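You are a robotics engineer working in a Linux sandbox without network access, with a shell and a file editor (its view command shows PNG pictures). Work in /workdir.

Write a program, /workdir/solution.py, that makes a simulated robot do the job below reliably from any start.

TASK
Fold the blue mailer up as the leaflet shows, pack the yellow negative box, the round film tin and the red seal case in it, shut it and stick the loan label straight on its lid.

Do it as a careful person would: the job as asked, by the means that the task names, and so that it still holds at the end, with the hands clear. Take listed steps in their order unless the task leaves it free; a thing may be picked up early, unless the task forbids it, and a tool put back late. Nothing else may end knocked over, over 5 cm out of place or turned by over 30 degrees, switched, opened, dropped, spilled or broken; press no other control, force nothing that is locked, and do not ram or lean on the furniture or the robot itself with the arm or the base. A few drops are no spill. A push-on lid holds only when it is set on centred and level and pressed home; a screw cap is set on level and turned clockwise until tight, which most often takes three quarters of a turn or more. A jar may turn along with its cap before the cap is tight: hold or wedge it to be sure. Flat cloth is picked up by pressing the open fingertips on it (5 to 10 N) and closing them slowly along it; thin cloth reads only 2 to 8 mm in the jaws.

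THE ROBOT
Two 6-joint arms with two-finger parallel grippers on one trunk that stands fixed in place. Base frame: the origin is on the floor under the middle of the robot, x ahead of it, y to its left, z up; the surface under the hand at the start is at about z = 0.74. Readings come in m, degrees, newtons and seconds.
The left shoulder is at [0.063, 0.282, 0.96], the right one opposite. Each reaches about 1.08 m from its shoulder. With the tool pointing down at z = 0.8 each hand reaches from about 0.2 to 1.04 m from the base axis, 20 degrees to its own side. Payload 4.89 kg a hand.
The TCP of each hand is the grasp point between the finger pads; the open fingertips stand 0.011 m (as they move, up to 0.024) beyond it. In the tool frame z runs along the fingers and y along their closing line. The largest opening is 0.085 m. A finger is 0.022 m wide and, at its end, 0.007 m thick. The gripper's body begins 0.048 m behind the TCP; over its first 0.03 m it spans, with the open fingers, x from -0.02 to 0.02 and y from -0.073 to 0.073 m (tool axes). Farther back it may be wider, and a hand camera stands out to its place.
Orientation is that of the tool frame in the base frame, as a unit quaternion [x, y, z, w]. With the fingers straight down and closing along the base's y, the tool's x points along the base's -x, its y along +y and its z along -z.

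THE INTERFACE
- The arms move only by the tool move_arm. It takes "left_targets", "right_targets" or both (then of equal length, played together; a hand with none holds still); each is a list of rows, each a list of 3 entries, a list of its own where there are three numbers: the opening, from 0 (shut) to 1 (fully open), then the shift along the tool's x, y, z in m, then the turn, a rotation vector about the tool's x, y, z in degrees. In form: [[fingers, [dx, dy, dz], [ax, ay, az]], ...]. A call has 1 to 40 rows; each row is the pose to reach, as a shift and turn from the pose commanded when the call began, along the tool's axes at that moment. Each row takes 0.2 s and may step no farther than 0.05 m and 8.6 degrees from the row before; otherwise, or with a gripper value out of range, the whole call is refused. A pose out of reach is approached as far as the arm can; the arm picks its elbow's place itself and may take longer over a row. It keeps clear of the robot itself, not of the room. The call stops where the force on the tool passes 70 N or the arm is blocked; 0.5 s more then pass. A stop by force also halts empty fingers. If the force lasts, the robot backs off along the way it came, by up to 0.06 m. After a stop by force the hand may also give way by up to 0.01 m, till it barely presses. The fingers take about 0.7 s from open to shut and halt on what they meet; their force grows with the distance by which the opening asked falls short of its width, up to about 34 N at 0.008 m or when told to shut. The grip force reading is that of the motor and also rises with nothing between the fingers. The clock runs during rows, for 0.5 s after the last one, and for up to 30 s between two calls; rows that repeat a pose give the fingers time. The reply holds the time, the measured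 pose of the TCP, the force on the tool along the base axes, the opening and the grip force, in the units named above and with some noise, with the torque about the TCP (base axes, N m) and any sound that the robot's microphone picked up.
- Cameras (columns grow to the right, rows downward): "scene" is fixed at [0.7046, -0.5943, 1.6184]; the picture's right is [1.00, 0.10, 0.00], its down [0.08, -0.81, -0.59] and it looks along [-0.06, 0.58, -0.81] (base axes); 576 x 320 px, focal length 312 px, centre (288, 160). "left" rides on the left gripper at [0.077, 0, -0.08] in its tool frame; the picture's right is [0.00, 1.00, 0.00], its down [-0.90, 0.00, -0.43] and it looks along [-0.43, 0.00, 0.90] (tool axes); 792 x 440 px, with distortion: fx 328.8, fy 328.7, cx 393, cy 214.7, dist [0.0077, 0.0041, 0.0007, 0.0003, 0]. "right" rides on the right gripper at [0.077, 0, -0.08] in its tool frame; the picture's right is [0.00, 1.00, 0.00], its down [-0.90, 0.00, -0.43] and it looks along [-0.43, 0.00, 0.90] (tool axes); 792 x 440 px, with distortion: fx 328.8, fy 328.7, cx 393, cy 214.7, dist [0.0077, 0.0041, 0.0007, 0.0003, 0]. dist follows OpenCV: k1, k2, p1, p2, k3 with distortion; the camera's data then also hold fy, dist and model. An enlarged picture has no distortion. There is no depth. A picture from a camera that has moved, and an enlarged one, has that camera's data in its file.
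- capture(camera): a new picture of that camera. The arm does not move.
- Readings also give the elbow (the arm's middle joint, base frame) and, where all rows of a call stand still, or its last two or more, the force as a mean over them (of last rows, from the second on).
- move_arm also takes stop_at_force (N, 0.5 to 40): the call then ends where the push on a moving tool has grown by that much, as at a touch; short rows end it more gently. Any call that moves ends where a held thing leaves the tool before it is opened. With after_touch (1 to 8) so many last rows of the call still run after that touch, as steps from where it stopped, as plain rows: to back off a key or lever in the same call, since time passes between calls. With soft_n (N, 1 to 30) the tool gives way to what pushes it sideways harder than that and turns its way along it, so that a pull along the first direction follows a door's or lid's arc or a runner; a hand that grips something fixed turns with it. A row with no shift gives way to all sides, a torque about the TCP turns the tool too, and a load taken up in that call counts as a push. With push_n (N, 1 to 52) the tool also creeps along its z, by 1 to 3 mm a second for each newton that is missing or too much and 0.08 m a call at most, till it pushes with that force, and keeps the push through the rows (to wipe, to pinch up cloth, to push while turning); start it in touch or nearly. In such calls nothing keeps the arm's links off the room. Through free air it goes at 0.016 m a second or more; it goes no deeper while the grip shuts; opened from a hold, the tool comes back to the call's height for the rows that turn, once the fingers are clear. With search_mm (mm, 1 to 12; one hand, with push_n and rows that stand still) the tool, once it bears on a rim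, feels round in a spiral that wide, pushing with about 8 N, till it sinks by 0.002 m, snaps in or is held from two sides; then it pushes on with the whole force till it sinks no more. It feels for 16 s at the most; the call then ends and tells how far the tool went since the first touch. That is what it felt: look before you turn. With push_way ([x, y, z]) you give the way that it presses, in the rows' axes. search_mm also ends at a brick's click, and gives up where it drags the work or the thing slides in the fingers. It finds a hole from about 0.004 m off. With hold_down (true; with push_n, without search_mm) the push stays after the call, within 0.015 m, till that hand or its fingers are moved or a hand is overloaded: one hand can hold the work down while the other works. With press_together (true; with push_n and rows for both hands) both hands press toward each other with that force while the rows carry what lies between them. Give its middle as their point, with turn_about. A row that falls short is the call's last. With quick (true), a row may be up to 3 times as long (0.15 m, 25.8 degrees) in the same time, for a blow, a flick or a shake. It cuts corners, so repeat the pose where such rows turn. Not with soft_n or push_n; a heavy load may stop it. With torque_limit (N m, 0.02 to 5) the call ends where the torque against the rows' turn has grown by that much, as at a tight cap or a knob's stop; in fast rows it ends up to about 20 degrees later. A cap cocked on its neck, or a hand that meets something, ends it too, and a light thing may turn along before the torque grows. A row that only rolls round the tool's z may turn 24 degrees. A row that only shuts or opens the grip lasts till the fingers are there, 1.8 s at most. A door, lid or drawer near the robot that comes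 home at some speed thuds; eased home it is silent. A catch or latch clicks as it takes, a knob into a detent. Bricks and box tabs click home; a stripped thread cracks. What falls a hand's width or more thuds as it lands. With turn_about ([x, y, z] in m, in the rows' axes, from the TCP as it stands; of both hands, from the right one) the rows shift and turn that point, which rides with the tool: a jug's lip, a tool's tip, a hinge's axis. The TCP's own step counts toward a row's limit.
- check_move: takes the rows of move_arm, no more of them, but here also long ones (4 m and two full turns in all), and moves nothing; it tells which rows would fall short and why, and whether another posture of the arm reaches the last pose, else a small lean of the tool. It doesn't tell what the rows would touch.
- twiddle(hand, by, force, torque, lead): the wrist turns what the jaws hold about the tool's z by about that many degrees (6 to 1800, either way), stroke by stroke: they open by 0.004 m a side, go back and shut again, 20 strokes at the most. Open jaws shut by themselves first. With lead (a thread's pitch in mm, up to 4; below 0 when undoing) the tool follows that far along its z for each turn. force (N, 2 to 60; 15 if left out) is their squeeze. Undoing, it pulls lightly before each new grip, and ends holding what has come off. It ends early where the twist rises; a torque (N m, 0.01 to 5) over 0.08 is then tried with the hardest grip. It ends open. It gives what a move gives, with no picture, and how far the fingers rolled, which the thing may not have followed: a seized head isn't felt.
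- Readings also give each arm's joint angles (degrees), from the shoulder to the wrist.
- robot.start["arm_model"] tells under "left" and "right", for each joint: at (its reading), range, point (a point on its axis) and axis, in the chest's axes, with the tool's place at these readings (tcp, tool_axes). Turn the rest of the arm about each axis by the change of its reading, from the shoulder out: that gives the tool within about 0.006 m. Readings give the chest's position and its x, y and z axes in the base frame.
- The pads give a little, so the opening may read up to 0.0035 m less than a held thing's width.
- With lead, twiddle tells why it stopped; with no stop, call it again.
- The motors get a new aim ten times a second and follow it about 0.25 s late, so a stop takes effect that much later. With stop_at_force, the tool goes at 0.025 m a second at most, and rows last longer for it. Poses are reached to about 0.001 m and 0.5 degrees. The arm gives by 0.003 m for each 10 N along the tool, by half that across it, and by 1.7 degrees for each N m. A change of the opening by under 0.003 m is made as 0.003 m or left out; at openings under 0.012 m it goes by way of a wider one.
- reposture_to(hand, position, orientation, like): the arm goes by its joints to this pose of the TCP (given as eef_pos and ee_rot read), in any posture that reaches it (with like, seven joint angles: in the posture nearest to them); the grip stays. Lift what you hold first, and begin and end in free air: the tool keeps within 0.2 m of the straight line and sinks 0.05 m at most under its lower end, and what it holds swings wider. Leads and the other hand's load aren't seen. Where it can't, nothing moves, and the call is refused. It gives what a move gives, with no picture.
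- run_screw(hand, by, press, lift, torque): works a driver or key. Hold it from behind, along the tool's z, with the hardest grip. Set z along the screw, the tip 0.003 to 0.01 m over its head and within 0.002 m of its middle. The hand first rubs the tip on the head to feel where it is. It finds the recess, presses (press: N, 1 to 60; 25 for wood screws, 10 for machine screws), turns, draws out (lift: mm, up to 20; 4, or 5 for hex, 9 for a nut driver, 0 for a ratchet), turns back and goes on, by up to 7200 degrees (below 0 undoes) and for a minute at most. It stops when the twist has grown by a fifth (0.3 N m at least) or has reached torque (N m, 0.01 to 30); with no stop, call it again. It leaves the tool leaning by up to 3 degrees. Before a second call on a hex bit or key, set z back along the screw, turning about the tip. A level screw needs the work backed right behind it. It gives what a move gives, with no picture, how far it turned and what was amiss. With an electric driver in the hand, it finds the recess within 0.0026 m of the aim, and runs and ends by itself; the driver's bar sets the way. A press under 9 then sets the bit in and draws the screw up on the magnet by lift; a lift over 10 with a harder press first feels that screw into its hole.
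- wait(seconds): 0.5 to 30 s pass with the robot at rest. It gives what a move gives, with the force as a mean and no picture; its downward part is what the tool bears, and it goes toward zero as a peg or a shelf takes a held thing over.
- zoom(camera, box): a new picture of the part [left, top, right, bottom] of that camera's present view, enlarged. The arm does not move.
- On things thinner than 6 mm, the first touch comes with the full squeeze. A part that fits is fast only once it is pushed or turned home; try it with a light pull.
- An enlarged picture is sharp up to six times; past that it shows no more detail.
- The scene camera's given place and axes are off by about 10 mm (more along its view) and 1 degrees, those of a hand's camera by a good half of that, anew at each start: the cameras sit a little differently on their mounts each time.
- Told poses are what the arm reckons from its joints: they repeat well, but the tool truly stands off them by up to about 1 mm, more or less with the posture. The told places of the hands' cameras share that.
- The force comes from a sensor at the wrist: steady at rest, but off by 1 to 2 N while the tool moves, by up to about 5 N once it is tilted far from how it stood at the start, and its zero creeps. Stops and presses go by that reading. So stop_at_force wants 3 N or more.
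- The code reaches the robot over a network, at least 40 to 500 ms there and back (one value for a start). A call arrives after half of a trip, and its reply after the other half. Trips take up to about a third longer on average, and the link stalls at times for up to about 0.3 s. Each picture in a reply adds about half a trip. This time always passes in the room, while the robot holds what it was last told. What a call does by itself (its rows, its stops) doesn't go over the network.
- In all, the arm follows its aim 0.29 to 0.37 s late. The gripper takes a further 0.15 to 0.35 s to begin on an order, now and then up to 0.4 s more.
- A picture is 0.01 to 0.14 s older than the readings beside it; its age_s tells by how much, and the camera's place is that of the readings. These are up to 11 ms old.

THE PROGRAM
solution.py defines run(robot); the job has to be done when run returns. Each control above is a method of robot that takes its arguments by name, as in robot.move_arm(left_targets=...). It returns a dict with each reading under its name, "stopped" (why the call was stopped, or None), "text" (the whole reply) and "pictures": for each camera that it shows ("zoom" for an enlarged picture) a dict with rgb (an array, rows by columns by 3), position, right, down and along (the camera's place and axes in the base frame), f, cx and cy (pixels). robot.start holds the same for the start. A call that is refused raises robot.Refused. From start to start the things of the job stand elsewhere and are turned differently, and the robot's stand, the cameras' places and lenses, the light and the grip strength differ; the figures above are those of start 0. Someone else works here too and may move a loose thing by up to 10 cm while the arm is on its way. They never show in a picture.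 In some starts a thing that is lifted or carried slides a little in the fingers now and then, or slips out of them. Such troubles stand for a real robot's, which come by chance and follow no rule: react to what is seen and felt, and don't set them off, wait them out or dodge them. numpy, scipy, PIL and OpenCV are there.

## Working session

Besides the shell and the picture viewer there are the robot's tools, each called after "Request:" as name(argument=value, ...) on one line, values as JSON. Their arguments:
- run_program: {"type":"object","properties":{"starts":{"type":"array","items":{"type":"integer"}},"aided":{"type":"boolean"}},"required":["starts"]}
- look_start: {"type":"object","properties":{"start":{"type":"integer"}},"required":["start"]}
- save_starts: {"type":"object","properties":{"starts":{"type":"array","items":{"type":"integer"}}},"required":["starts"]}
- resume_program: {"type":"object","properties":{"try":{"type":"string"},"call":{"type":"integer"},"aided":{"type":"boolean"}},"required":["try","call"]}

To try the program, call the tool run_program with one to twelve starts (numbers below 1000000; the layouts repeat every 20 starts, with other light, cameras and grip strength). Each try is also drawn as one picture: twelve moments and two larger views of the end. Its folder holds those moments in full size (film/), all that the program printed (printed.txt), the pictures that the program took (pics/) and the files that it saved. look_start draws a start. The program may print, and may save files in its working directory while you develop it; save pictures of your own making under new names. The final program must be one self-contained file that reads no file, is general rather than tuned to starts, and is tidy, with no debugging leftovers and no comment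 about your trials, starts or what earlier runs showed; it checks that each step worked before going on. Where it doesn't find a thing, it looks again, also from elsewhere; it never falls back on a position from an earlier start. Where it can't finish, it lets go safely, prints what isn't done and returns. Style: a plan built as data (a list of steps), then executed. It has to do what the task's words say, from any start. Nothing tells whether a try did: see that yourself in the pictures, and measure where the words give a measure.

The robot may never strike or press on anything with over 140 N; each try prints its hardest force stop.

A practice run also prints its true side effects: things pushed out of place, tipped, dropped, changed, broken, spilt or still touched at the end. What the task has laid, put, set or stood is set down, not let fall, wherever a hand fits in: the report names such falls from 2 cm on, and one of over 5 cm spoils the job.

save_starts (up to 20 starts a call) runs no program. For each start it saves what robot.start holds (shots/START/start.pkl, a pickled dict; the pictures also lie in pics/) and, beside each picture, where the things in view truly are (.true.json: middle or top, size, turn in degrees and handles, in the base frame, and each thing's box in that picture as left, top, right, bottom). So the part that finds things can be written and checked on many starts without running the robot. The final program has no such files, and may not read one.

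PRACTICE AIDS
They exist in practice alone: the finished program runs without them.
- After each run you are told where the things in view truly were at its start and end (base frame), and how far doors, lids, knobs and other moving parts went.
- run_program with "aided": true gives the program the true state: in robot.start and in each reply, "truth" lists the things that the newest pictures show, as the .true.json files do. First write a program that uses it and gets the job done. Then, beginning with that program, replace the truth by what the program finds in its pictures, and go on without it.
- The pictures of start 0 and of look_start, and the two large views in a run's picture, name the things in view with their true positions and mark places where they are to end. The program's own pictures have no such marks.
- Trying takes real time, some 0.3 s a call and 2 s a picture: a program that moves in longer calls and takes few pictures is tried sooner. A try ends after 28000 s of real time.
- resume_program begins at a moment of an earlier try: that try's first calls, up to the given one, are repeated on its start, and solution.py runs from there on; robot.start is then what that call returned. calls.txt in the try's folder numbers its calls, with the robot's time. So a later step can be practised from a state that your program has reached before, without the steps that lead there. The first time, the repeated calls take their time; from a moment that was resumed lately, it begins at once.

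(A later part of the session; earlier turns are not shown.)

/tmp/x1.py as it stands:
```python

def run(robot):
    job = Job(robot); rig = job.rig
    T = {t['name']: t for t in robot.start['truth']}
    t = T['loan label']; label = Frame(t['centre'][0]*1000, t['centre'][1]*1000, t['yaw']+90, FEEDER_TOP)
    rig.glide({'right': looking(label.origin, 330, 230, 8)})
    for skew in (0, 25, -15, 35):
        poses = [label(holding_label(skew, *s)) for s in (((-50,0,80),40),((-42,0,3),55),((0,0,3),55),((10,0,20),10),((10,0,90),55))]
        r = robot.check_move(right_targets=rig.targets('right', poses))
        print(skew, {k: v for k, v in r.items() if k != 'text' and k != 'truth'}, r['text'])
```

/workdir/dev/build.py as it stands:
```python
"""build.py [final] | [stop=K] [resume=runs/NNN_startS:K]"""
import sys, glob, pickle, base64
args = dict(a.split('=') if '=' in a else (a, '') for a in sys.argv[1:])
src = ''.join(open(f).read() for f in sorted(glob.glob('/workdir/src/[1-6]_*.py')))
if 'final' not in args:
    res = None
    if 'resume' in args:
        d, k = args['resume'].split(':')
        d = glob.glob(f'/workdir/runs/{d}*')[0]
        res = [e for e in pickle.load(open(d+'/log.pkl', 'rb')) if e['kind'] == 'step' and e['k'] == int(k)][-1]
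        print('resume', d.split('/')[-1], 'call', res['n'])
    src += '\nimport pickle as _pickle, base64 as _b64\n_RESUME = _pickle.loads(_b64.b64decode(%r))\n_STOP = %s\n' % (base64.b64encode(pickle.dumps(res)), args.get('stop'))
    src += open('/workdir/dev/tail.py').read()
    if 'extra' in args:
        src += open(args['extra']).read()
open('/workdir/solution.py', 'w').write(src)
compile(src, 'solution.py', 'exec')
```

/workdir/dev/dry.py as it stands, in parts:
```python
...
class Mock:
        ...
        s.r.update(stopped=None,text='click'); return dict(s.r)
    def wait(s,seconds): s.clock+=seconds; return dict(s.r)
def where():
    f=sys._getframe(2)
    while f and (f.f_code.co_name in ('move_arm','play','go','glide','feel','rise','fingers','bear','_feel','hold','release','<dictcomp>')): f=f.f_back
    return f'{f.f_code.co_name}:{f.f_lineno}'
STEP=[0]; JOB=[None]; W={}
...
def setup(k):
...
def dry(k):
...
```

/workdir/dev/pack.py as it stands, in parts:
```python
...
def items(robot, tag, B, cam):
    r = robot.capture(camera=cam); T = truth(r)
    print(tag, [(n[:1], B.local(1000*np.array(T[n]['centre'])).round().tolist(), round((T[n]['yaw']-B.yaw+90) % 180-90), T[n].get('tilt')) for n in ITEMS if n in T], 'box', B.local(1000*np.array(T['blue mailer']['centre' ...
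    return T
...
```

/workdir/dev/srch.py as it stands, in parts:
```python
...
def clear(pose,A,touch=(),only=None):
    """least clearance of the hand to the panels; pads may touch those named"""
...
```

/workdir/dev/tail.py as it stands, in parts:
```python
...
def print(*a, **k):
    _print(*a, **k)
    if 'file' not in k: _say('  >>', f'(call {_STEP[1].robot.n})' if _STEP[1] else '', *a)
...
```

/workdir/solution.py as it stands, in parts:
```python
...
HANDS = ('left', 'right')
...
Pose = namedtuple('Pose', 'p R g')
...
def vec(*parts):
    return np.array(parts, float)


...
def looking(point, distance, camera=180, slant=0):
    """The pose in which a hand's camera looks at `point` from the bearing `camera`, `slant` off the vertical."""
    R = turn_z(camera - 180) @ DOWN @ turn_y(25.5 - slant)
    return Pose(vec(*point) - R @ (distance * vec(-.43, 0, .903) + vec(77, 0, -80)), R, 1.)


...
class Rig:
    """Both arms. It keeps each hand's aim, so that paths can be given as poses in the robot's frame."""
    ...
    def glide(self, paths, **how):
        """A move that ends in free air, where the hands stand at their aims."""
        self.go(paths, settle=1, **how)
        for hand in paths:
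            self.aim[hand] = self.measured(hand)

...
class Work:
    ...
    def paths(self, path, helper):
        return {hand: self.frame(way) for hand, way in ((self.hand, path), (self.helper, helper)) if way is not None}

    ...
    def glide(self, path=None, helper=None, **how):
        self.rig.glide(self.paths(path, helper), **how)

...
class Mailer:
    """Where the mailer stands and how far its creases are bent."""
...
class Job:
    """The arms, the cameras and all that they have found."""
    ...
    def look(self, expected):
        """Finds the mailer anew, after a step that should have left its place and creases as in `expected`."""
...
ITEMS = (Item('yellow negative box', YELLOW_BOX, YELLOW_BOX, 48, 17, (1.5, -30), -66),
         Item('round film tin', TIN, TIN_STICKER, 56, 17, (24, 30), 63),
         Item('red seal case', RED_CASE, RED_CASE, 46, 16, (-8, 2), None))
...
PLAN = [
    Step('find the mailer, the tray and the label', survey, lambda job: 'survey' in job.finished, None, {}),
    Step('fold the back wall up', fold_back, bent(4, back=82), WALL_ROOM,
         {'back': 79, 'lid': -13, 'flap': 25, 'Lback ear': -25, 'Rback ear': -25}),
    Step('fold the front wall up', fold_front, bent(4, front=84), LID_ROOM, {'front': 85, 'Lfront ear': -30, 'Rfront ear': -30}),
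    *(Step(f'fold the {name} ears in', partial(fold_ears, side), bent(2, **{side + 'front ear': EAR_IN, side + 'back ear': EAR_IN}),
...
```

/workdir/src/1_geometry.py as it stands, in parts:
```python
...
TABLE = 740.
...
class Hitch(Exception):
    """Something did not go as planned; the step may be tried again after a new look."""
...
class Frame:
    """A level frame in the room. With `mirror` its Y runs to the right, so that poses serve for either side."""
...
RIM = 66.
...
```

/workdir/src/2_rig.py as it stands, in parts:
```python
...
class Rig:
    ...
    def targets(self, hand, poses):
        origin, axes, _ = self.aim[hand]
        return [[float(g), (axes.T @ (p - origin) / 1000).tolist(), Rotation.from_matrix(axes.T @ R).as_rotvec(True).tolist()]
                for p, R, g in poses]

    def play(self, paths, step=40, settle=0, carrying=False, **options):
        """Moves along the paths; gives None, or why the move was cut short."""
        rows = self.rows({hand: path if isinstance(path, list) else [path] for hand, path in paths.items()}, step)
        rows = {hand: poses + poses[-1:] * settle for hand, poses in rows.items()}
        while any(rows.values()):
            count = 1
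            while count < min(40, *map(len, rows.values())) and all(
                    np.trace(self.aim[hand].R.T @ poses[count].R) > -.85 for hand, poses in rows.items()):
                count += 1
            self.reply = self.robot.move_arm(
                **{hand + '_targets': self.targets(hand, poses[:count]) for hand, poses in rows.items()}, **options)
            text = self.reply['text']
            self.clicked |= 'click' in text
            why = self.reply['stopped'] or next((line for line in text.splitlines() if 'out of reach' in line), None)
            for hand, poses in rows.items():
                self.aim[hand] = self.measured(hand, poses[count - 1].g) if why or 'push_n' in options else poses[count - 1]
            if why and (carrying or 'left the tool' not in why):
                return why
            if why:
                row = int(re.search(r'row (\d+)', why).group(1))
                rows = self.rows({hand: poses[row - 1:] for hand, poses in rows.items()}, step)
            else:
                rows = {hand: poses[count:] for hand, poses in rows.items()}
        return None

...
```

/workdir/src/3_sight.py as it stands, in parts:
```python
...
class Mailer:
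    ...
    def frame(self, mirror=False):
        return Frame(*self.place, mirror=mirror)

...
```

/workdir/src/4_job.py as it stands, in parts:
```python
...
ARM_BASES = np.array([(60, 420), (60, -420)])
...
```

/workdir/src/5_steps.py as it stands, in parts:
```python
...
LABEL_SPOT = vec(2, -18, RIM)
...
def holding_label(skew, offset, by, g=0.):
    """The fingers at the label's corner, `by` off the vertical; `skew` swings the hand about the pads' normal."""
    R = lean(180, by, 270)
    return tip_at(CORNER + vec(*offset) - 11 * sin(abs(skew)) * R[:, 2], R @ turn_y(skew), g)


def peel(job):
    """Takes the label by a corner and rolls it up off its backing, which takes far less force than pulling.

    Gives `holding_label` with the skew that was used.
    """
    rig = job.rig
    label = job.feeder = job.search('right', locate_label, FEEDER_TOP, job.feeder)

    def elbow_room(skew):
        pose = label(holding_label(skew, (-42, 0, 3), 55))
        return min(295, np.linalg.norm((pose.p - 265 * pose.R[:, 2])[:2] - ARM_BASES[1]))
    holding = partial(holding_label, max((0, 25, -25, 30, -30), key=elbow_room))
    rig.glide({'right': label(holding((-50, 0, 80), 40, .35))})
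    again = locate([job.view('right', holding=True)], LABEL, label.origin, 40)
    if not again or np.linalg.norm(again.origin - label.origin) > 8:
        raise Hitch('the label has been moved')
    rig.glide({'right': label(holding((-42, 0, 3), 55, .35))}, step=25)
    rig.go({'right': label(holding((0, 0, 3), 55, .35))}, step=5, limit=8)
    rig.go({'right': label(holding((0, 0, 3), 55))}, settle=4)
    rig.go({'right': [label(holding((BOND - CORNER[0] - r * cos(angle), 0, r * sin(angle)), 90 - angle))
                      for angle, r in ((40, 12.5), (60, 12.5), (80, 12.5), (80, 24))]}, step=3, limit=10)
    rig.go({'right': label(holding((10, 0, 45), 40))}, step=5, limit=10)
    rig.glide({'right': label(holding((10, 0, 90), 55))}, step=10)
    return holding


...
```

Request:
run_program(starts=[14,15,12], aided=true)

```text
start 14: the program ran to its end; ended at 4 s after 5 calls; force stops 0; side effects: none; picture: runs/046_start14/film.png
truly, at the start (base frame, m): blue mailer middle [0.561, -0.051, 0.741], turned -138.0 degrees; yellow negative box middle [0.62, 0.245, 0.753], turned -90.0 degrees; blue mailer inside top [0.564, -0.054, 0.743], turned -138.0 degrees; round film tin middle [0.539, 0.245, 0.753], turned -90.0 degrees; red seal case middle [0.458, 0.245, 0.753], turned -90.0 degrees; loan label middle [0.555, -0.467, 0.815], turned -84.0 degrees; pine loan tray middle [0.54, 0.245, 0.745], turned -90.0 degrees; blue mailer right lid wing middle [0.597, -0.269, 0.741], turned to 0.0 degrees (shut 90.0, open 0.0); blue mailer lid middle [0.685, -0.187, 0.741], turned to 0.0 degrees (shut 90.0, open 0.0); blue mailer tuck flap middle [0.744, -0.252, 0.741], turned to -0.0 degrees (shut 90.0, open 0.0); blue mailer right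 back ear middle [0.525, -0.208, 0.741], turned to 0.0 degrees (shut 90.0, open 0.0); label feeder middle [0.592, -0.463, 0.777], turned -84.0 degrees; blue mailer left front ear middle [0.597, 0.106, 0.741], turned to -0.0 degrees (shut 90.0, open 0.0); blue mailer back wall middle [0.624, -0.12, 0.741], turned to -0.0 degrees (shut 90.0, open 0.0); blue mailer left lid wing middle [0.775, -0.107, 0.741], turned to 0.0 degrees (shut 90.0, open 0.0); blue mailer left inner wall middle [0.716, 0.09, 0.741], turned to 0.0 degrees (shut 90.0, open 0.0)
truly, at the end (base frame, m): blue mailer middle [0.561, -0.051, 0.741], turned -138.0 degrees; yellow negative box middle [0.62, 0.245, 0.753], turned -90.0 degrees; blue mailer inside top [0.564, -0.054, 0.743], turned -138.0 degrees; round film tin middle [0.539, 0.245, 0.753], turned -90.0 degrees; red seal case middle [0.458, 0.245, 0.753], turned -90.0 degrees; loan label middle [0.555, -0.467, 0.815], turned -84.0 degrees; pine loan tray middle [0.54, 0.245, 0.745], turned -90.0 degrees; label feeder middle [0.592, -0.463, 0.777], turned -84.0 degrees; blue mailer left front ear middle [0.597, 0.106, 0.741], turned to -0.0 degrees (shut 90.0, open 0.0); blue mailer left inner wall middle [0.716, 0.09, 0.741], turned to 0.0 degrees (shut 90.0, open 0.0); blue mailer left wall top middle [0.69, 0.067, 0.741], turned to 0.0 degrees (shut 90.0, open 0.0); small yellow t-shirt middle [0.799, 0.403, 0.783], its own corners (two of the hem, then the upper outer ends) [[0.736, 0.415, 0.747], [0.815, 0.427, 0.747], [0.822, 0.335, 0.766], [0.743, 0.46, 0.746]], the middle of its top edge [0.89, 0.349, 0.746], 15% lying open; blue mailer left outer wall middle [0.664, 0.043, 0.741], turned to 0.0 degrees (shut 90.0, open 0.0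); small linen hamper middle [0.795, 0.402, 0.785], turned -90.0 degrees; blue mailer front wall middle [0.498, 0.018, 0.741], turned to 0.0 degrees (shut 90.0, open 0.0); red patch lead middle [0.706, -0.6, 0.743]
truly, parts that move: blue mailer right lid wing turns from 90 (shut) to 0 (open) degrees: 0 at the start, 0 to 0 on the way, 0 at the end; blue mailer lid turns from 90 (shut) to 0 (open) degrees: 0 at the start, 0 to 0 on the way, 0 at the end; blue mailer tuck flap turns from 90 (shut) to 0 (open) degrees: -0 at the start, -0 to -0 on the way, -0 at the end; blue mailer right back ear turns from 90 (shut) to 0 (open) degrees: 0 at the start, 0 to 0 on the way, 0 at the end; blue mailer left front ear turns from 90 (shut) to 0 (open) degrees: -0 at the start, -0 to -0 on the way, -0 at the end; blue mailer back wall turns from 90 (shut) to 0 (open) degrees: -0 at the start, -0 to -0 on the way, -0 at the end; blue mailer left lid wing turns from 90 (shut) to 0 (open) degrees: 0 at the start, 0 to 0 on the way, 0 at the end; blue mailer left inner wall turns from 90 (shut) to 0 (open) degrees: 0 at the start, 0 to 0 on the way, 0 at the end
0 {'stopped': None, 'right hand would fall short': "row 2, 3 (row 2: the arm would meet the robot's body; short by 0.052 m and 10.0 degrees; another posture of the arm reaches the last pose)", 'pictures': {}} right hand would fall short: row 2, 3 (row 2: the arm would meet the robot's body; short by 0.052 m and 10.0 degrees; another posture of the arm reaches the last pose)
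25 {'stopped': None, 'right hand would fall short': "row 2 (row 2: the arm would meet the robot's body; short by 0.074 m and 14.0 degrees; another posture of the arm reaches the last pose)", 'pictures': {}} right hand would fall short: row 2 (row 2: the arm would meet the robot's body; short by 0.074 m and 14.0 degrees; another posture of the arm reaches the last pose)
-15 {'stopped': None, 'every row is in reach': '', 'pictures': {}} every row is in reach
35 {'stopped': None, 'right hand would fall short': "row 2 (row 2: the arm would meet the robot's body; short by 0.022 m and 4.0 degrees; another posture of the arm reaches the last pose)", 'pictures': {}} right hand would fall short: row 2 (row 2: the arm would meet the robot's body; short by 0.022 m and 4.0 degrees; another posture of the arm reaches the last pose)

start 15: the program ran to its end; ended at 3 s after 5 calls; force stops 0; side effects: none; picture: runs/046_start15/film.png
truly, at the start (base frame, m): blue mailer middle [0.566, -0.048, 0.741], turned -102.0 degrees; yellow negative box middle [0.708, 0.273, 0.753], turned -92.0 degrees; blue mailer inside top [0.57, -0.049, 0.743], turned -102.0 degrees; round film tin middle [0.627, 0.276, 0.753], turned -92.0 degrees; red seal case middle [0.546, 0.279, 0.753], turned -92.0 degrees; loan label middle [0.536, -0.405, 0.815], turned -94.0 degrees; blue mailer right outer wall middle [0.537, -0.185, 0.741], turned to 0.0 degrees (shut 90.0, open 0.0); blue mailer right wall top middle [0.53, -0.219, 0.741], turned to 0.0 degrees (shut 90.0, open 0.0); small yellow t-shirt middle [0.799, 0.453, 0.783], its own corners (two of the hem, then the upper outer ends) [[0.736, 0.465, 0.747], [0.815, 0.477, 0.747], [0.822, 0.385, 0.766], [0.743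, 0.51, 0.746]], the middle of its top edge [0.89, 0.399, 0.746], 15% lying open; pine loan tray middle [0.628, 0.276, 0.745], turned -92.0 degrees; blue mailer right front ear middle [0.449, -0.159, 0.741], turned to -0.0 degrees (shut 90.0, open 0.0); blue mailer right back ear middle [0.629, -0.197, 0.741], turned to 0.0 degrees (shut 90.0, open 0.0); small linen hamper middle [0.795, 0.452, 0.785], turned -90.0 degrees; blue mailer right inner wall middle [0.523, -0.253, 0.741], turned to 0.0 degrees (shut 90.0, open 0.0); blue mailer front wall middle [0.476, -0.029, 0.741], turned to 0.0 degrees (shut 90.0, open 0.0); blue mailer back wall middle [0.658, -0.067, 0.741], turned to 0.0 degrees (shut 90.0, open 0.0)
truly, at the end (base frame, m): blue mailer middle [0.566, -0.048, 0.741], turned -102.0 degrees; yellow negative box middle [0.708, 0.273, 0.753], turned -92.0 degrees; blue mailer inside top [0.57, -0.049, 0.743], turned -102.0 degrees; round film tin middle [0.627, 0.276, 0.753], turned -92.0 degrees; red seal case middle [0.546, 0.279, 0.753], turned -92.0 degrees; loan label middle [0.536, -0.405, 0.815], turned -94.0 degrees; small yellow t-shirt middle [0.799, 0.453, 0.783], its own corners (two of the hem, then the upper outer ends) [[0.736, 0.465, 0.747], [0.815, 0.477, 0.747], [0.822, 0.385, 0.766], [0.743, 0.51, 0.746]], the middle of its top edge [0.89, 0.399, 0.746], 15% lying open; pine loan tray middle [0.628, 0.276, 0.745], turned -92.0 degrees; label feeder middle [0.573, -0.408, 0.777], turned -94.0 degrees; small linen hamper middle [0.795, 0.452, 0.785], turned -90.0 degrees; blue mailer left inner wall middle [0.61, 0.157, 0.741], turned to 0.0 degrees (shut 90.0, open 0.0); blue mailer right inner wall middle [0.523, -0.253, 0.741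], turned to 0.0 degrees (shut 90.0, open 0.0); blue mailer left wall top middle [0.602, 0.123, 0.741], turned to 0.0 degrees (shut 90.0, open 0.0); blue mailer right wall top middle [0.53, -0.219, 0.741], turned to 0.0 degrees (shut 90.0, open 0.0); blue mailer right outer wall middle [0.537, -0.185, 0.741], turned to 0.0 degrees (shut 90.0, open 0.0); red patch lead middle [0.706, -0.55, 0.743]
truly, parts that move: blue mailer right outer wall turns from 90 (shut) to 0 (open) degrees: 0 at the start, 0 to 0 on the way, 0 at the end; blue mailer right wall top turns from 90 (shut) to 0 (open) degrees: 0 at the start, 0 to 0 on the way, 0 at the end; blue mailer right front ear turns from 90 (shut) to 0 (open) degrees: -0 at the start, -0 to -0 on the way, -0 at the end; blue mailer right back ear turns from 90 (shut) to 0 (open) degrees: 0 at the start, 0 to 0 on the way, 0 at the end; blue mailer right inner wall turns from 90 (shut) to 0 (open) degrees: 0 at the start, 0 to 0 on the way, 0 at the end; blue mailer front wall turns from 90 (shut) to 0 (open) degrees: 0 at the start, 0 to 0 on the way, 0 at the end; blue mailer back wall turns from 90 (shut) to 0 (open) degrees: 0 at the start, 0 to 0 on the way, 0 at the end; blue mailer left inner wall turns from 90 (shut) to 0 (open) degrees: 0 at the start, 0 to 0 on the way, 0 at the end
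0 {'stopped': None, 'right hand would fall short': "row 1, 2, 3, 4, 5 (row 1: the arm would meet the robot's body; short by 0.01 m and 4.0 degrees; no clear posture reaches the last pose from here; it does with the tool turned by [-9.0, 1.0, -12.0] degrees about the base axes)", 'pictures': {}} right hand would fall short: row 1, 2, 3, 4, 5 (row 1: the arm would meet the robot's body; short by 0.01 m and 4.0 degrees; no clear posture reaches the last pose from here; it does with the tool turned by [-9.0, 1.0, -12.0] degrees about the base axes)
25 {'stopped': None, 'right hand would fall short': "row 2 (row 2: the arm would meet the robot's body; short by 0.068 m and 13.0 degrees; another posture of the arm reaches the last pose)", 'pictures': {}} right hand would fall short: row 2 (row 2: the arm would meet the robot's body; short by 0.068 m and 13.0 degrees; another posture of the arm reaches the last pose)
-15 {'stopped': None, 'right hand would fall short': "row 2, 3, 4, 5 (row 2: the arm would meet the robot's body; short by 0.083 m and 16.0 degrees; no clear posture reaches the last pose from here; it does with the tool turned by [2.0, -15.0, -2.0] degrees about the base axes)", 'pictures': {}} right hand would fall short: row 2, 3, 4, 5 (row 2: the arm would meet the robot's body; short by 0.083 m and 16.0 degrees; no clear posture reaches the last pose from here; it does with the tool turned by [2.0, -15.0, -2.0] degrees about the base axes)
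35 {'stopped': None, 'every row is in reach': '', 'pictures': {}} every row is in reach

start 12: the program ran to its end; ended at 3 s after 5 calls; force stops 0; side effects: none; picture: runs/046_start12/film.png
truly, at the start (base frame, m): blue mailer middle [0.455, 0.009, 0.741], turned -98.0 degrees; yellow negative box middle [0.62, 0.345, 0.753], turned -90.0 degrees; blue mailer inside top [0.459, 0.008, 0.743], turned -98.0 degrees; round film tin middle [0.539, 0.345, 0.753], turned -90.0 degrees; red seal case middle [0.458, 0.345, 0.753], turned -90.0 degrees; loan label middle [0.564, -0.357, 0.815], turned -93.0 degrees; blue mailer lid middle [0.638, -0.016, 0.741], turned to 0.0 degrees (shut 90.0, open 0.0); blue mailer right lid wing middle [0.623, -0.136, 0.741], turned to 0.0 degrees (shut 90.0, open 0.0); blue mailer tuck flap middle [0.725, -0.028, 0.741], turned to -0.0 degrees (shut 90.0, open 0.0); blue mailer back wall middle [0.547, -0.004, 0.741], turned to 0.0 degrees (shut 90.0, open 0.0); blue mailer right back ear middle [0.528, -0.135, 0.741], turned to 0.0 degrees (shut 90.0, open 0.0); blue mailer left lid wing middle [0.655, 0.103, 0.741], turned to 0.0 degrees (shut 90.0, open 0.0); blue mailer right outer wall middle [0.436, -0.13, 0.741], turned to 0.0 degrees (shut 90.0, open 0.0); blue mailer left back ear middle [0.564, 0.128, 0.741], turned to 0.0 degrees (shut 90.0, open 0.0); blue mailer right wall top middle [0.432, -0.165, 0.741], turned to 0.0 degrees (shut 90.0, open 0.0); blue mailer right inner wall middle [0.427, -0.199, 0.741], turned to 0.0 degrees (shut 90.0, open 0.0)
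truly, at the end (base frame, m): blue mailer middle [0.455, 0.009, 0.741], turned -98.0 degrees; yellow negative box middle [0.62, 0.345, 0.753], turned -90.0 degrees; blue mailer inside top [0.459, 0.008, 0.743], turned -98.0 degrees; round film tin middle [0.539, 0.345, 0.753], turned -90.0 degrees; red seal case middle [0.458, 0.345, 0.753], turned -90.0 degrees; loan label middle [0.564, -0.357, 0.815], turned -93.0 degrees; label feeder middle [0.601, -0.359, 0.777], turned -93.0 degrees; red patch lead middle [0.706, -0.499, 0.743]; pine loan tray middle [0.54, 0.345, 0.745], turned -90.0 degrees; small yellow t-shirt middle [0.798, 0.503, 0.783], its own corners (two of the hem, then the upper outer ends) [[0.736, 0.515, 0.747], [0.815, 0.528, 0.747], [0.822, 0.435, 0.766], [0.743, 0.56, 0.746]], the middle of its top edge [0.889, 0.449, 0.746], 15% lying open; blue mailer right inner wall middle [0.427, -0.199, 0.741], turned to 0.0 degrees (shut 90.0, open 0.0); small linen hamper middle [0.795, 0.502, 0.785], turned -90.0 degrees; blue mailer right back ear middle [0.528, -0.135, 0.741], turned to 0.0 degrees (shut 90.0, open 0.0); blue mailer right lid wing middle [0.623, -0.136, 0.741], turned to 0.0 degrees (shut 90.0, open 0.0); blue mailer right wall top middle [0.432, -0.165, 0.741], turned to 0.0 degrees (shut 90.0, open 0.0); white patch lead middle [0.706, -0.56, 0.743]
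truly, parts that move: blue mailer lid turns from 90 (shut) to 0 (open) degrees: 0 at the start, 0 to 0 on the way, 0 at the end; blue mailer right lid wing turns from 90 (shut) to 0 (open) degrees: 0 at the start, 0 to 0 on the way, 0 at the end; blue mailer tuck flap turns from 90 (shut) to 0 (open) degrees: -0 at the start, -0 to -0 on the way, -0 at the end; blue mailer back wall turns from 90 (shut) to 0 (open) degrees: 0 at the start, 0 to 0 on the way, 0 at the end; blue mailer right back ear turns from 90 (shut) to 0 (open) degrees: 0 at the start, 0 to 0 on the way, 0 at the end; blue mailer left lid wing turns from 90 (shut) to 0 (open) degrees: 0 at the start, 0 to 0 on the way, 0 at the end; blue mailer right outer wall turns from 90 (shut) to 0 (open) degrees: 0 at the start, 0 to 0 on the way, 0 at the end; blue mailer left back ear turns from 90 (shut) to 0 (open) degrees: 0 at the start, 0 to 0 on the way, 0 at the end
0 {'stopped': None, 'right hand would fall short': "row 2, 3, 4 (row 2: the arm would meet the robot's body; short by 0.078 m and 15.0 degrees; another posture of the arm reaches the last pose)", 'pictures': {}} right hand would fall short: row 2, 3, 4 (row 2: the arm would meet the robot's body; short by 0.078 m and 15.0 degrees; another posture of the arm reaches the last pose)
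25 {'stopped': None, 'every row is in reach': '', 'pictures': {}} every row is in reach
-15 {'stopped': None, 'right hand would fall short': "row 2, 3, 4 (row 2: the arm would meet the robot's body; short by 0.074 m and 14.0 degrees; another posture of the arm reaches the last pose)", 'pictures': {}} right hand would fall short: row 2, 3, 4 (row 2: the arm would meet the robot's body; short by 0.074 m and 14.0 degrees; another posture of the arm reaches the last pose)
35 {'stopped': None, 'every row is in reach': '', 'pictures': {}} every row is in reach
```

```bash
cd /workdir; python3 - <<'EOF'
def sub(f, a, b, n=1):
    s = open(f).read(); assert s.count(a) >= 1, (f, a); open(f, 'w').write(s.replace(a, b, n))
sub('src/2_rig.py','''    def play(self''','''    def reaches(self, hand, poses):
        return 'fall short' not in self.robot.check_move(**{hand + '_targets': self.targets(hand, poses)})['text']

    def play(self''')
sub('src/5_steps.py','''    def elbow_room(skew):
        pose = label(holding_label(skew, (-42, 0, 3), 55))
        return min(295, np.linalg.norm((pose.p - 265 * pose.R[:, 2])[:2] - ARM_BASES[1]))
    holding = partial(holding_label, max((0, 25, -25, 30, -30), key=elbow_room))
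''','''    lid = Frame(*job.mailer.frame()(LABEL_SPOT)[:2], job.mailer['yaw'], TABLE + RIM)
    stages = ((label, (-50, 0, 80), 40), (label, (-46, 0, 3), 55), (label, (10, 0, 20), 10), (label, (10, 0, 90), 55),
              (lid, (25, 28, 85), 58), (lid, (-10, 0, 10), 58), (lid, (-50, 0, 20), 55))
    skew = next((skew for skew in (0, 25, -15, 35, -25, 45)
                 if rig.reaches('right', [frame(holding_label(skew, *stage)) for frame, *stage in stages])), None)
    if skew is None:
        raise Hitch('the label is out of reach')
    holding = partial(holding_label, skew)
''')
sub('src/5_steps.py','''job.feeder)

    lid =''','''job.feeder)
    lid =''')
sub('dev/dry.py',"    def wait(s,seconds)","    def check_move(s,**k): return dict(text='ok')\n    def wait(s,seconds)")
EOF
python3 dev/t_plan.py
```

```text
0 [462. 930.] backwall [529. -20.   0.] path 20 lack -14 | rightears [553. -15.   8.] path 13 lack -10 | leftwall [545. -45.   0.] path 10 lack -14 | labelthe [591. -45.   0.] path 100 lack -21 1s
1 [507. 983.] backwall [585.  55.  12.] path 3 lack -5 0s
2 [393. 858.] backwall [521. -90.   4.] path 16 lack -13 | rightears [521. -80.   4.] path 6 lack 1 | leftwall [ 513. -115.    0.] path 6 lack -13 | labelthe [ 591. -110.    0.] path 91 lack -17 1s
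3 [325. 776.] backwall [513.  45.  12.] path 24 lack -10 | rightwall [577. 105.   0.] path 28 lack -18 1s
4 [439. 910.] backwall [529. -20.   0.] path 15 lack -14 | labelthe [591. -20.   0.] path 100 lack -21 1s
5 [518. 980.] backwall [ 577. -105.    0.] path 8 lack -5 | rightears [585.  15.   0.] path 20 lack -16 1s
6 [515. 958.] backwall [ 593. -130.   -8.] path 9 lack -12 | rightears [585. -80.   0.] path 14 lack -17 1s
7 [449. 920.] backwall [553. -80.   0.] path 37 lack -18 | labelthe [591. -80.   0.] path 100 lack -21 1s
8 [378. 845.] backwall [521.  10.   0.] path 19 lack -16 | leftwall [537. -15.   0.] path 19 lack -15 | labelthe [591. -15.   0.] path 100 lack -21 1s
9 [369. 846.] backwall [529. -55.   0.] path 2 lack -15 | rightears [585. -35.   0.] path 7 lack -16 | rightwall [577.  10.   0.] path 43 lack -16 1s
10 [489. 929.] backwall [553.  70.   0.] path 17 lack -12 | labelthe [591.  70.   0.] path 100 lack -21 1s
11 [376. 847.] backwall [521.  20. -12.] path 2 lack -12 | rightears [553.  80.  -8.] path 5 lack -6 | leftwall [561.  60.  -8.] path 12 lack -15 | labelthe [591.  60.   0.] path 100 lack -21 1s
12 [318. 762.] backwall [505.   5. -12.] path 15 lack -4 | leftwall [513. -15.  -4.] path 18 lack -13 | labelthe [591. -15.   0.] path 100 lack -21 1s
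13 [497. 963.] backwall [ 569. -110.    0.] path 25 lack -14 | rightears [577. -20.   0.] path 27 lack -16 1s
14 [345. 821.] backwall [ 545. -110.    0.] path 7 lack -16 | rightwall [577. -70.   0.] path 52 lack -19 1s
15 [421. 875.] leftwall [641. -85.   4.] path 4 lack -15 0s
16 [528. 990.] backwall [ 593. -175.    0.] path 5 lack -12 | rightears [ 601. -125.    0.] path 36 lack -15 1s
17 [504. 955.] backwall [ 577. -100.   -4.] path 4 lack -12 | rightears [577. -10.   0.] path 29 lack -15 1s
18 [377. 833.] labelthe [591. 105.   0.] path 100 lack -21 0s
19 [524. 968.] backwall [601.  90.  12.] path 15 lack -5 | rightwall [593. 130.   0.] path 38 lack -15 1s
```

```bash
cd /workdir; cat > dev/reach.py <<'EOF'
import sys
sys.argv=['x']
exec(open('/workdir/dev/dry.py').read().split("if __name__")[0])
import base64
REC=[]; _p=Rig.play
def play(rig,paths,*a,**k):
    w=where()
    for h,v in paths.items():
        for p in (v if isinstance(v,list) else [v]): REC.append((STEP[0],h,w,p))
    return _p(rig,paths,*a,**k)
Rig.play=play
out={}
for k,place in ((12,(505,5,-12)),(2,(513,-115,0)),(3,(513,45,12)),(19,(601,130,12)),(16,(593,-175,0)),(14,(560,-80,-10))):
    setup(k); robot=Mock(k); job=JOB[0]=Job(robot); REC.clear()
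    for i,step in enumerate(PLAN):
        STEP[0]=i
        if i==1: job.mailer=Mailer(place,job.mailer.bends)
        if i==17: job.mailer=Mailer((max(572,place[0]),*place[1:]),job.mailer.bends)
        step.do(job); job.look(step.expected)
        for it in ITEMS:
            if step.name.startswith('pack the '+it.name): W['in'][it.name]=vec(*it.spot,0)
    L={h:[] for h in HANDS}
    for s,h,w,p in REC:
        if s and (not L[h] or np.linalg.norm(L[h][-1][2][0]-p.p)>25 or np.trace(L[h][-1][2][1].T@p.R)<2.98): L[h].append((s,w,(p.p,p.R,p.g)))
    out[k]=place,L; print(k,{h:len(v) for h,v in L.items()})
open('/tmp/x1.py','w').write('''
import pickle,base64
def run(robot):
    OUT=pickle.loads(base64.b64decode(%r))
    job=Job(robot); rig=job.rig; T={t['name']:t for t in robot.start['truth']}; x=T['loan label']['centre'][0]
    for k in ((12,2) if x>.55 and x<.6 else (3,19) if x<.55 else (16,14)):
        place,L=OUT[k]
        rig.glide({'left':looking((620,330,TABLE),480,180,5),'right':looking((620,-330,TABLE),480,180,5)})
        for h in HANDS:
            l=L[h]
            while l:
                n=1; d=a=0; prev=rig.aim[h]
                for n,(s,w,p) in enumerate(l[:40]):
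                    d+=np.linalg.norm(p[0]-prev[0]); a+=np.degrees(Rotation.from_matrix(prev[1].T@p[1]).magnitude()); prev=p
                    if d>3700 or a>650: n-=1; break
                part,l=l[:n+1],l[n+1:]
                t=robot.check_move(**{h+'_targets':rig.targets(h,[Pose(*p) for _,_,p in part])})['text']
                if 'fall short' in t:
                    rows=[int(q) for q in re.findall(r'\\d+',t.split('(')[0])]
                    print(k,place,h,[part[q-1][:2] for q in rows],t.split('(')[1][:90])
'''%base64.b64encode(pickle.dumps(out)))
EOF
python3 dev/reach.py && python3 dev/build.py final && cat /tmp/x1.py >> solution.py
```

```text
12 {'left': 153, 'right': 227}
2 {'left': 153, 'right': 227}
3 {'left': 200, 'right': 180}
19 {'left': 200, 'right': 180}
16 {'left': 153, 'right': 227}
14 {'left': 153, 'right': 227}
```

Request:
run_program(starts=[12,15,6], aided=true)

```text
start 12: the program ran to its end; ended at 7 s after 24 calls; force stops 0; side effects: none; picture: runs/047_start12/film.png
truly, at the start (base frame, m): blue mailer middle [0.455, 0.009, 0.741], turned -98.0 degrees; yellow negative box middle [0.62, 0.345, 0.753], turned -90.0 degrees; blue mailer inside top [0.459, 0.008, 0.743], turned -98.0 degrees; round film tin middle [0.539, 0.345, 0.753], turned -90.0 degrees; red seal case middle [0.458, 0.345, 0.753], turned -90.0 degrees; loan label middle [0.564, -0.357, 0.815], turned -93.0 degrees; blue mailer lid middle [0.638, -0.016, 0.741], turned to 0.0 degrees (shut 90.0, open 0.0); blue mailer right lid wing middle [0.623, -0.136, 0.741], turned to 0.0 degrees (shut 90.0, open 0.0); blue mailer tuck flap middle [0.725, -0.028, 0.741], turned to -0.0 degrees (shut 90.0, open 0.0); blue mailer back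 wall middle [0.547, -0.004, 0.741], turned to 0.0 degrees (shut 90.0, open 0.0); blue mailer right back ear middle [0.528, -0.135, 0.741], turned to 0.0 degrees (shut 90.0, open 0.0); blue mailer left lid wing middle [0.655, 0.103, 0.741], turned to 0.0 degrees (shut 90.0, open 0.0); blue mailer right outer wall middle [0.436, -0.13, 0.741], turned to 0.0 degrees (shut 90.0, open 0.0); blue mailer left back ear middle [0.564, 0.128, 0.741], turned to 0.0 degrees (shut 90.0, open 0.0); blue mailer right wall top middle [0.432, -0.165, 0.741], turned to 0.0 degrees (shut 90.0, open 0.0); blue mailer right inner wall middle [0.427, -0.199, 0.741], turned to 0.0 degrees (shut 90.0, open 0.0)
truly, at the end (base frame, m): blue mailer middle [0.455, 0.009, 0.741], turned -98.0 degrees; yellow negative box middle [0.62, 0.345, 0.753], turned -90.0 degrees; blue mailer inside top [0.459, 0.008, 0.743], turned -98.0 degrees; round film tin middle [0.539, 0.345, 0.753], turned -90.0 degrees; red seal case middle [0.458, 0.345, 0.753], turned -90.0 degrees; loan label middle [0.564, -0.357, 0.815], turned -93.0 degrees; label feeder middle [0.601, -0.359, 0.777], turned -93.0 degrees; pine loan tray middle [0.54, 0.345, 0.745], turned -90.0 degrees; small yellow t-shirt middle [0.798, 0.503, 0.783], its own corners (two of the hem, then the upper outer ends) [[0.736, 0.515, 0.747], [0.815, 0.528, 0.747], [0.822, 0.435, 0.766], [0.743, 0.56, 0.746]], the middle of its top edge [0.889, 0.449, 0.746], 15% lying open; blue mailer left inner wall middle [0.483, 0.216, 0.741], turned to 0.0 degrees (shut 90.0, open 0.0); red patch lead middle [0.706, -0.499, 0.743]; blue mailer right lid wing middle [0.623, -0.136, 0.741], turned to 0.0 degrees (shut 90.0, open 0.0); small linen hamper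 middle [0.795, 0.502, 0.785], turned -90.0 degrees; blue mailer left wall top middle [0.478, 0.182, 0.741], turned to 0.0 degrees (shut 90.0, open 0.0); blue mailer left back ear middle [0.564, 0.128, 0.741], turned to 0.0 degrees (shut 90.0, open 0.0); blue mailer right back ear middle [0.528, -0.135, 0.741], turned to 0.0 degrees (shut 90.0, open 0.0)
truly, parts that move: blue mailer lid turns from 90 (shut) to 0 (open) degrees: 0 at the start, 0 to 0 on the way, 0 at the end; blue mailer right lid wing turns from 90 (shut) to 0 (open) degrees: 0 at the start, 0 to 0 on the way, 0 at the end; blue mailer tuck flap turns from 90 (shut) to 0 (open) degrees: -0 at the start, -0 to -0 on the way, -0 at the end; blue mailer back wall turns from 90 (shut) to 0 (open) degrees: 0 at the start, 0 to 0 on the way, 0 at the end; blue mailer right back ear turns from 90 (shut) to 0 (open) degrees: 0 at the start, 0 to 0 on the way, 0 at the end; blue mailer left lid wing turns from 90 (shut) to 0 (open) degrees: 0 at the start, 0 to 0 on the way, 0 at the end; blue mailer right outer wall turns from 90 (shut) to 0 (open) degrees: 0 at the start, 0 to 0 on the way, 0 at the end; blue mailer left back ear turns from 90 (shut) to 0 (open) degrees: 0 at the start, 0 to 0 on the way, 0 at the end
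12 (505, 5, -12) right [(17, 'peel:1309'), (17, 'peel:1310'), (17, 'peel:1312')] row 27: the arm would meet the robot's body; short by 0.078 m and 15.0 degrees; another po

start 15: the program ran to its end; ended at 6 s after 24 calls; force stops 0; side effects: none; picture: runs/047_start15/film.png
truly, at the start (base frame, m): blue mailer middle [0.566, -0.048, 0.741], turned -102.0 degrees; yellow negative box middle [0.708, 0.273, 0.753], turned -92.0 degrees; blue mailer inside top [0.57, -0.049, 0.743], turned -102.0 degrees; round film tin middle [0.627, 0.276, 0.753], turned -92.0 degrees; red seal case middle [0.546, 0.279, 0.753], turned -92.0 degrees; loan label middle [0.536, -0.405, 0.815], turned -94.0 degrees; blue mailer right outer wall middle [0.537, -0.185, 0.741], turned to 0.0 degrees (shut 90.0, open 0.0); blue mailer right wall top middle [0.53, -0.219, 0.741], turned to 0.0 degrees (shut 90.0, open 0.0); small yellow t-shirt middle [0.799, 0.453, 0.783], its own corners (two of the hem, then the upper outer ends) [[0.736, 0.465, 0.747], [0.815, 0.477, 0.747], [0.822, 0.385, 0.766], [0.743, 0.51, 0.746]], the middle of its top edge [0.89, 0.399, 0.746], 15% lying open; pine loan tray middle [0.628, 0.276, 0.745], turned -92.0 degrees; blue mailer right front ear middle [0.449, -0.159, 0.741], turned to -0.0 degrees (shut 90.0, open 0.0); blue mailer right back ear middle [0.629, -0.197, 0.741], turned to 0.0 degrees (shut 90.0, open 0.0); small linen hamper middle [0.795, 0.452, 0.785], turned -90.0 degrees; blue mailer right inner wall middle [0.523, -0.253, 0.741], turned to 0.0 degrees (shut 90.0, open 0.0); blue mailer front wall middle [0.476, -0.029, 0.741], turned to 0.0 degrees (shut 90.0, open 0.0); blue mailer back wall middle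 [0.658, -0.067, 0.741], turned to 0.0 degrees (shut 90.0, open 0.0)
truly, at the end (base frame, m): blue mailer middle [0.566, -0.048, 0.741], turned -102.0 degrees; yellow negative box middle [0.708, 0.273, 0.753], turned -92.0 degrees; blue mailer inside top [0.57, -0.049, 0.743], turned -102.0 degrees; round film tin middle [0.627, 0.276, 0.753], turned -92.0 degrees; red seal case middle [0.546, 0.279, 0.753], turned -92.0 degrees; loan label middle [0.536, -0.405, 0.815], turned -94.0 degrees; label feeder middle [0.573, -0.408, 0.777], turned -94.0 degrees; pine loan tray middle [0.628, 0.276, 0.745], turned -92.0 degrees; blue mailer right inner wall middle [0.523, -0.253, 0.741], turned to 0.0 degrees (shut 90.0, open 0.0); small yellow t-shirt middle [0.799, 0.453, 0.783], its own corners (two of the hem, then the upper outer ends) [[0.736, 0.465, 0.747], [0.815, 0.477, 0.747], [0.822, 0.385, 0.766], [0.743, 0.51, 0.746]], the middle of its top edge [0.89, 0.399, 0.746], 15% lying open; blue mailer right back ear middle [0.629, -0.197, 0.741], turned to 0.0 degrees (shut 90.0, open 0.0); blue mailer right wall top middle [0.53, -0.219, 0.741], turned to 0.0 degrees (shut 90.0, open 0.0); small linen hamper middle [0.795, 0.452, 0.785], turned -90.0 degrees; blue mailer right lid wing middle [0.723, -0.204, 0.741], turned to 0.0 degrees (shut 90.0, open 0.0); blue mailer right outer wall middle [0.537, -0.185, 0.741], turned to 0.0 degrees (shut 90.0, open 0.0); blue mailer left inner wall middle [0.61, 0.157, 0.741], turned to 0.0 degrees (shut 90.0, open 0.0)
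truly, parts that move: blue mailer right outer wall turns from 90 (shut) to 0 (open) degrees: 0 at the start, 0 to 0 on the way, 0 at the end; blue mailer right wall top turns from 90 (shut) to 0 (open) degrees: 0 at the start, 0 to 0 on the way, 0 at the end; blue mailer right front ear turns from 90 (shut) to 0 (open) degrees: -0 at the start, -0 to -0 on the way, -0 at the end; blue mailer right back ear turns from 90 (shut) to 0 (open) degrees: 0 at the start, 0 to 0 on the way, 0 at the end; blue mailer right inner wall turns from 90 (shut) to 0 (open) degrees: 0 at the start, 0 to 0 on the way, 0 at the end; blue mailer front wall turns from 90 (shut) to 0 (open) degrees: 0 at the start, 0 to 0 on the way, 0 at the end; blue mailer back wall turns from 90 (shut) to 0 (open) degrees: 0 at the start, 0 to 0 on the way, 0 at the end; blue mailer right lid wing turns from 90 (shut) to 0 (open) degrees: 0 at the start, 0 to 0 on the way, 0 at the end
3 (513, 45, 12) right [(17, 'peel:1309')] row 27: the arm would meet the robot's body; short by 0.009 m and 2.0 degrees; another pos

start 6: the program ran to its end; ended at 5 s after 24 calls; force stops 0; side effects: none; picture: runs/047_start6/film.png
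truly, at the start (base frame, m): blue mailer middle [0.654, -0.052, 0.741], turned -94.0 degrees; yellow negative box middle [0.72, 0.295, 0.753], turned -90.0 degrees; blue mailer inside top [0.658, -0.052, 0.743], turned -94.0 degrees; round film tin middle [0.639, 0.295, 0.753], turned -90.0 degrees; red seal case middle [0.558, 0.295, 0.753], turned -90.0 degrees; loan label middle [0.679, -0.428, 0.815], turned -93.0 degrees; blue mailer right outer wall middle [0.645, -0.191, 0.741], turned to 0.0 degrees (shut 90.0, open 0.0); blue mailer right wall top middle [0.642, -0.226, 0.741], turned to 0.0 degrees (shut 90.0, open 0.0); blue mailer right back ear middle [0.737, -0.19, 0.741], turned to 0.0 degrees (shut 90.0, open 0.0); blue mailer right inner wall middle [0.64, -0.26, 0.741], turned to 0.0 degrees (shut 90.0, open 0.0); blue mailer right front ear middle [0.554, -0.178, 0.741], turned to -0.0 degrees (shut 90.0, open 0.0); pine loan tray middle [0.64, 0.295, 0.745], turned -90.0 degrees; blue mailer back wall middle [0.747, -0.058, 0.741], turned to 0.0 degrees (shut 90.0, open 0.0); blue mailer front wall middle [0.561, -0.046, 0.741], turned to 0.0 degrees (shut 90.0, open 0.0); blue mailer right lid wing middle [0.831, -0.184, 0.741], turned to 0.0 degrees (shut 90.0, open 0.0); blue mailer lid middle [0.838, -0.064, 0.741], turned to 0.0 degrees (shut 90.0, open 0.0)
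truly, at the end (base frame, m): blue mailer middle [0.654, -0.052, 0.741], turned -94.0 degrees; yellow negative box middle [0.72, 0.295, 0.753], turned -90.0 degrees; blue mailer inside top [0.658, -0.052, 0.743], turned -94.0 degrees; round film tin middle [0.639, 0.295, 0.753], turned -90.0 degrees; red seal case middle [0.558, 0.295, 0.753], turned -90.0 degrees; loan label middle [0.679, -0.428, 0.815], turned -93.0 degrees; label feeder middle [0.716, -0.43, 0.777], turned -93.0 degrees; pine loan tray middle [0.64, 0.295, 0.745], turned -90.0 degrees; blue mailer right inner wall middle [0.64, -0.26, 0.741], turned to 0.0 degrees (shut 90.0, open 0.0); blue mailer right wall top middle [0.642, -0.226, 0.741], turned to 0.0 degrees (shut 90.0, open 0.0); blue mailer right outer wall middle [0.645, -0.191, 0.741], turned to 0.0 degrees (shut 90.0, open 0.0); blue mailer right front ear middle [0.554, -0.178, 0.741], turned to -0.0 degrees (shut 90.0, open 0.0); blue mailer left inner wall middle [0.668, 0.157, 0.741], turned to 0.0 degrees (shut 90.0, open 0.0); blue mailer right back ear middle [0.737, -0.19, 0.741], turned to 0.0 degrees (shut 90.0, open 0.0); blue mailer left wall top middle [0.666, 0.123, 0.741], turned to 0.0 degrees (shut 90.0, open 0.0); blue mailer left outer wall middle [0.663, 0.088, 0.741], turned to 0.0 degrees (shut 90.0, open 0.0)
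truly, parts that move: blue mailer right outer wall turns from 90 (shut) to 0 (open) degrees: 0 at the start, 0 to 0 on the way, 0 at the end; blue mailer right wall top turns from 90 (shut) to 0 (open) degrees: 0 at the start, 0 to 0 on the way, 0 at the end; blue mailer right back ear turns from 90 (shut) to 0 (open) degrees: 0 at the start, 0 to 0 on the way, 0 at the end; blue mailer right inner wall turns from 90 (shut) to 0 (open) degrees: 0 at the start, 0 to 0 on the way, 0 at the end; blue mailer right front ear turns from 90 (shut) to 0 (open) degrees: -0 at the start, -0 to -0 on the way, -0 at the end; blue mailer back wall turns from 90 (shut) to 0 (open) degrees: 0 at the start, 0 to 0 on the way, 0 at the end; blue mailer front wall turns from 90 (shut) to 0 (open) degrees: 0 at the start, 0 to 0 on the way, 0 at the end; blue mailer right lid wing turns from 90 (shut) to 0 (open) degrees: 0 at the start, 0 to 0 on the way, 0 at the end
14 (560, -80, -10) right [(17, 'peel:1309'), (17, 'peel:1310')] row 27: the arm would meet the robot's body; short by 0.052 m and 11.0 degrees; another po
```

```bash
cd /workdir
python3 dev/dry.py 6; python3 dev/build.py
```

```text
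6 time 901 [18, 108, 59, 71, 54, 42, 63, 63, 37, 19, 36, 19, 37, 35, 35, 35, 32, 56, 83]
   
```

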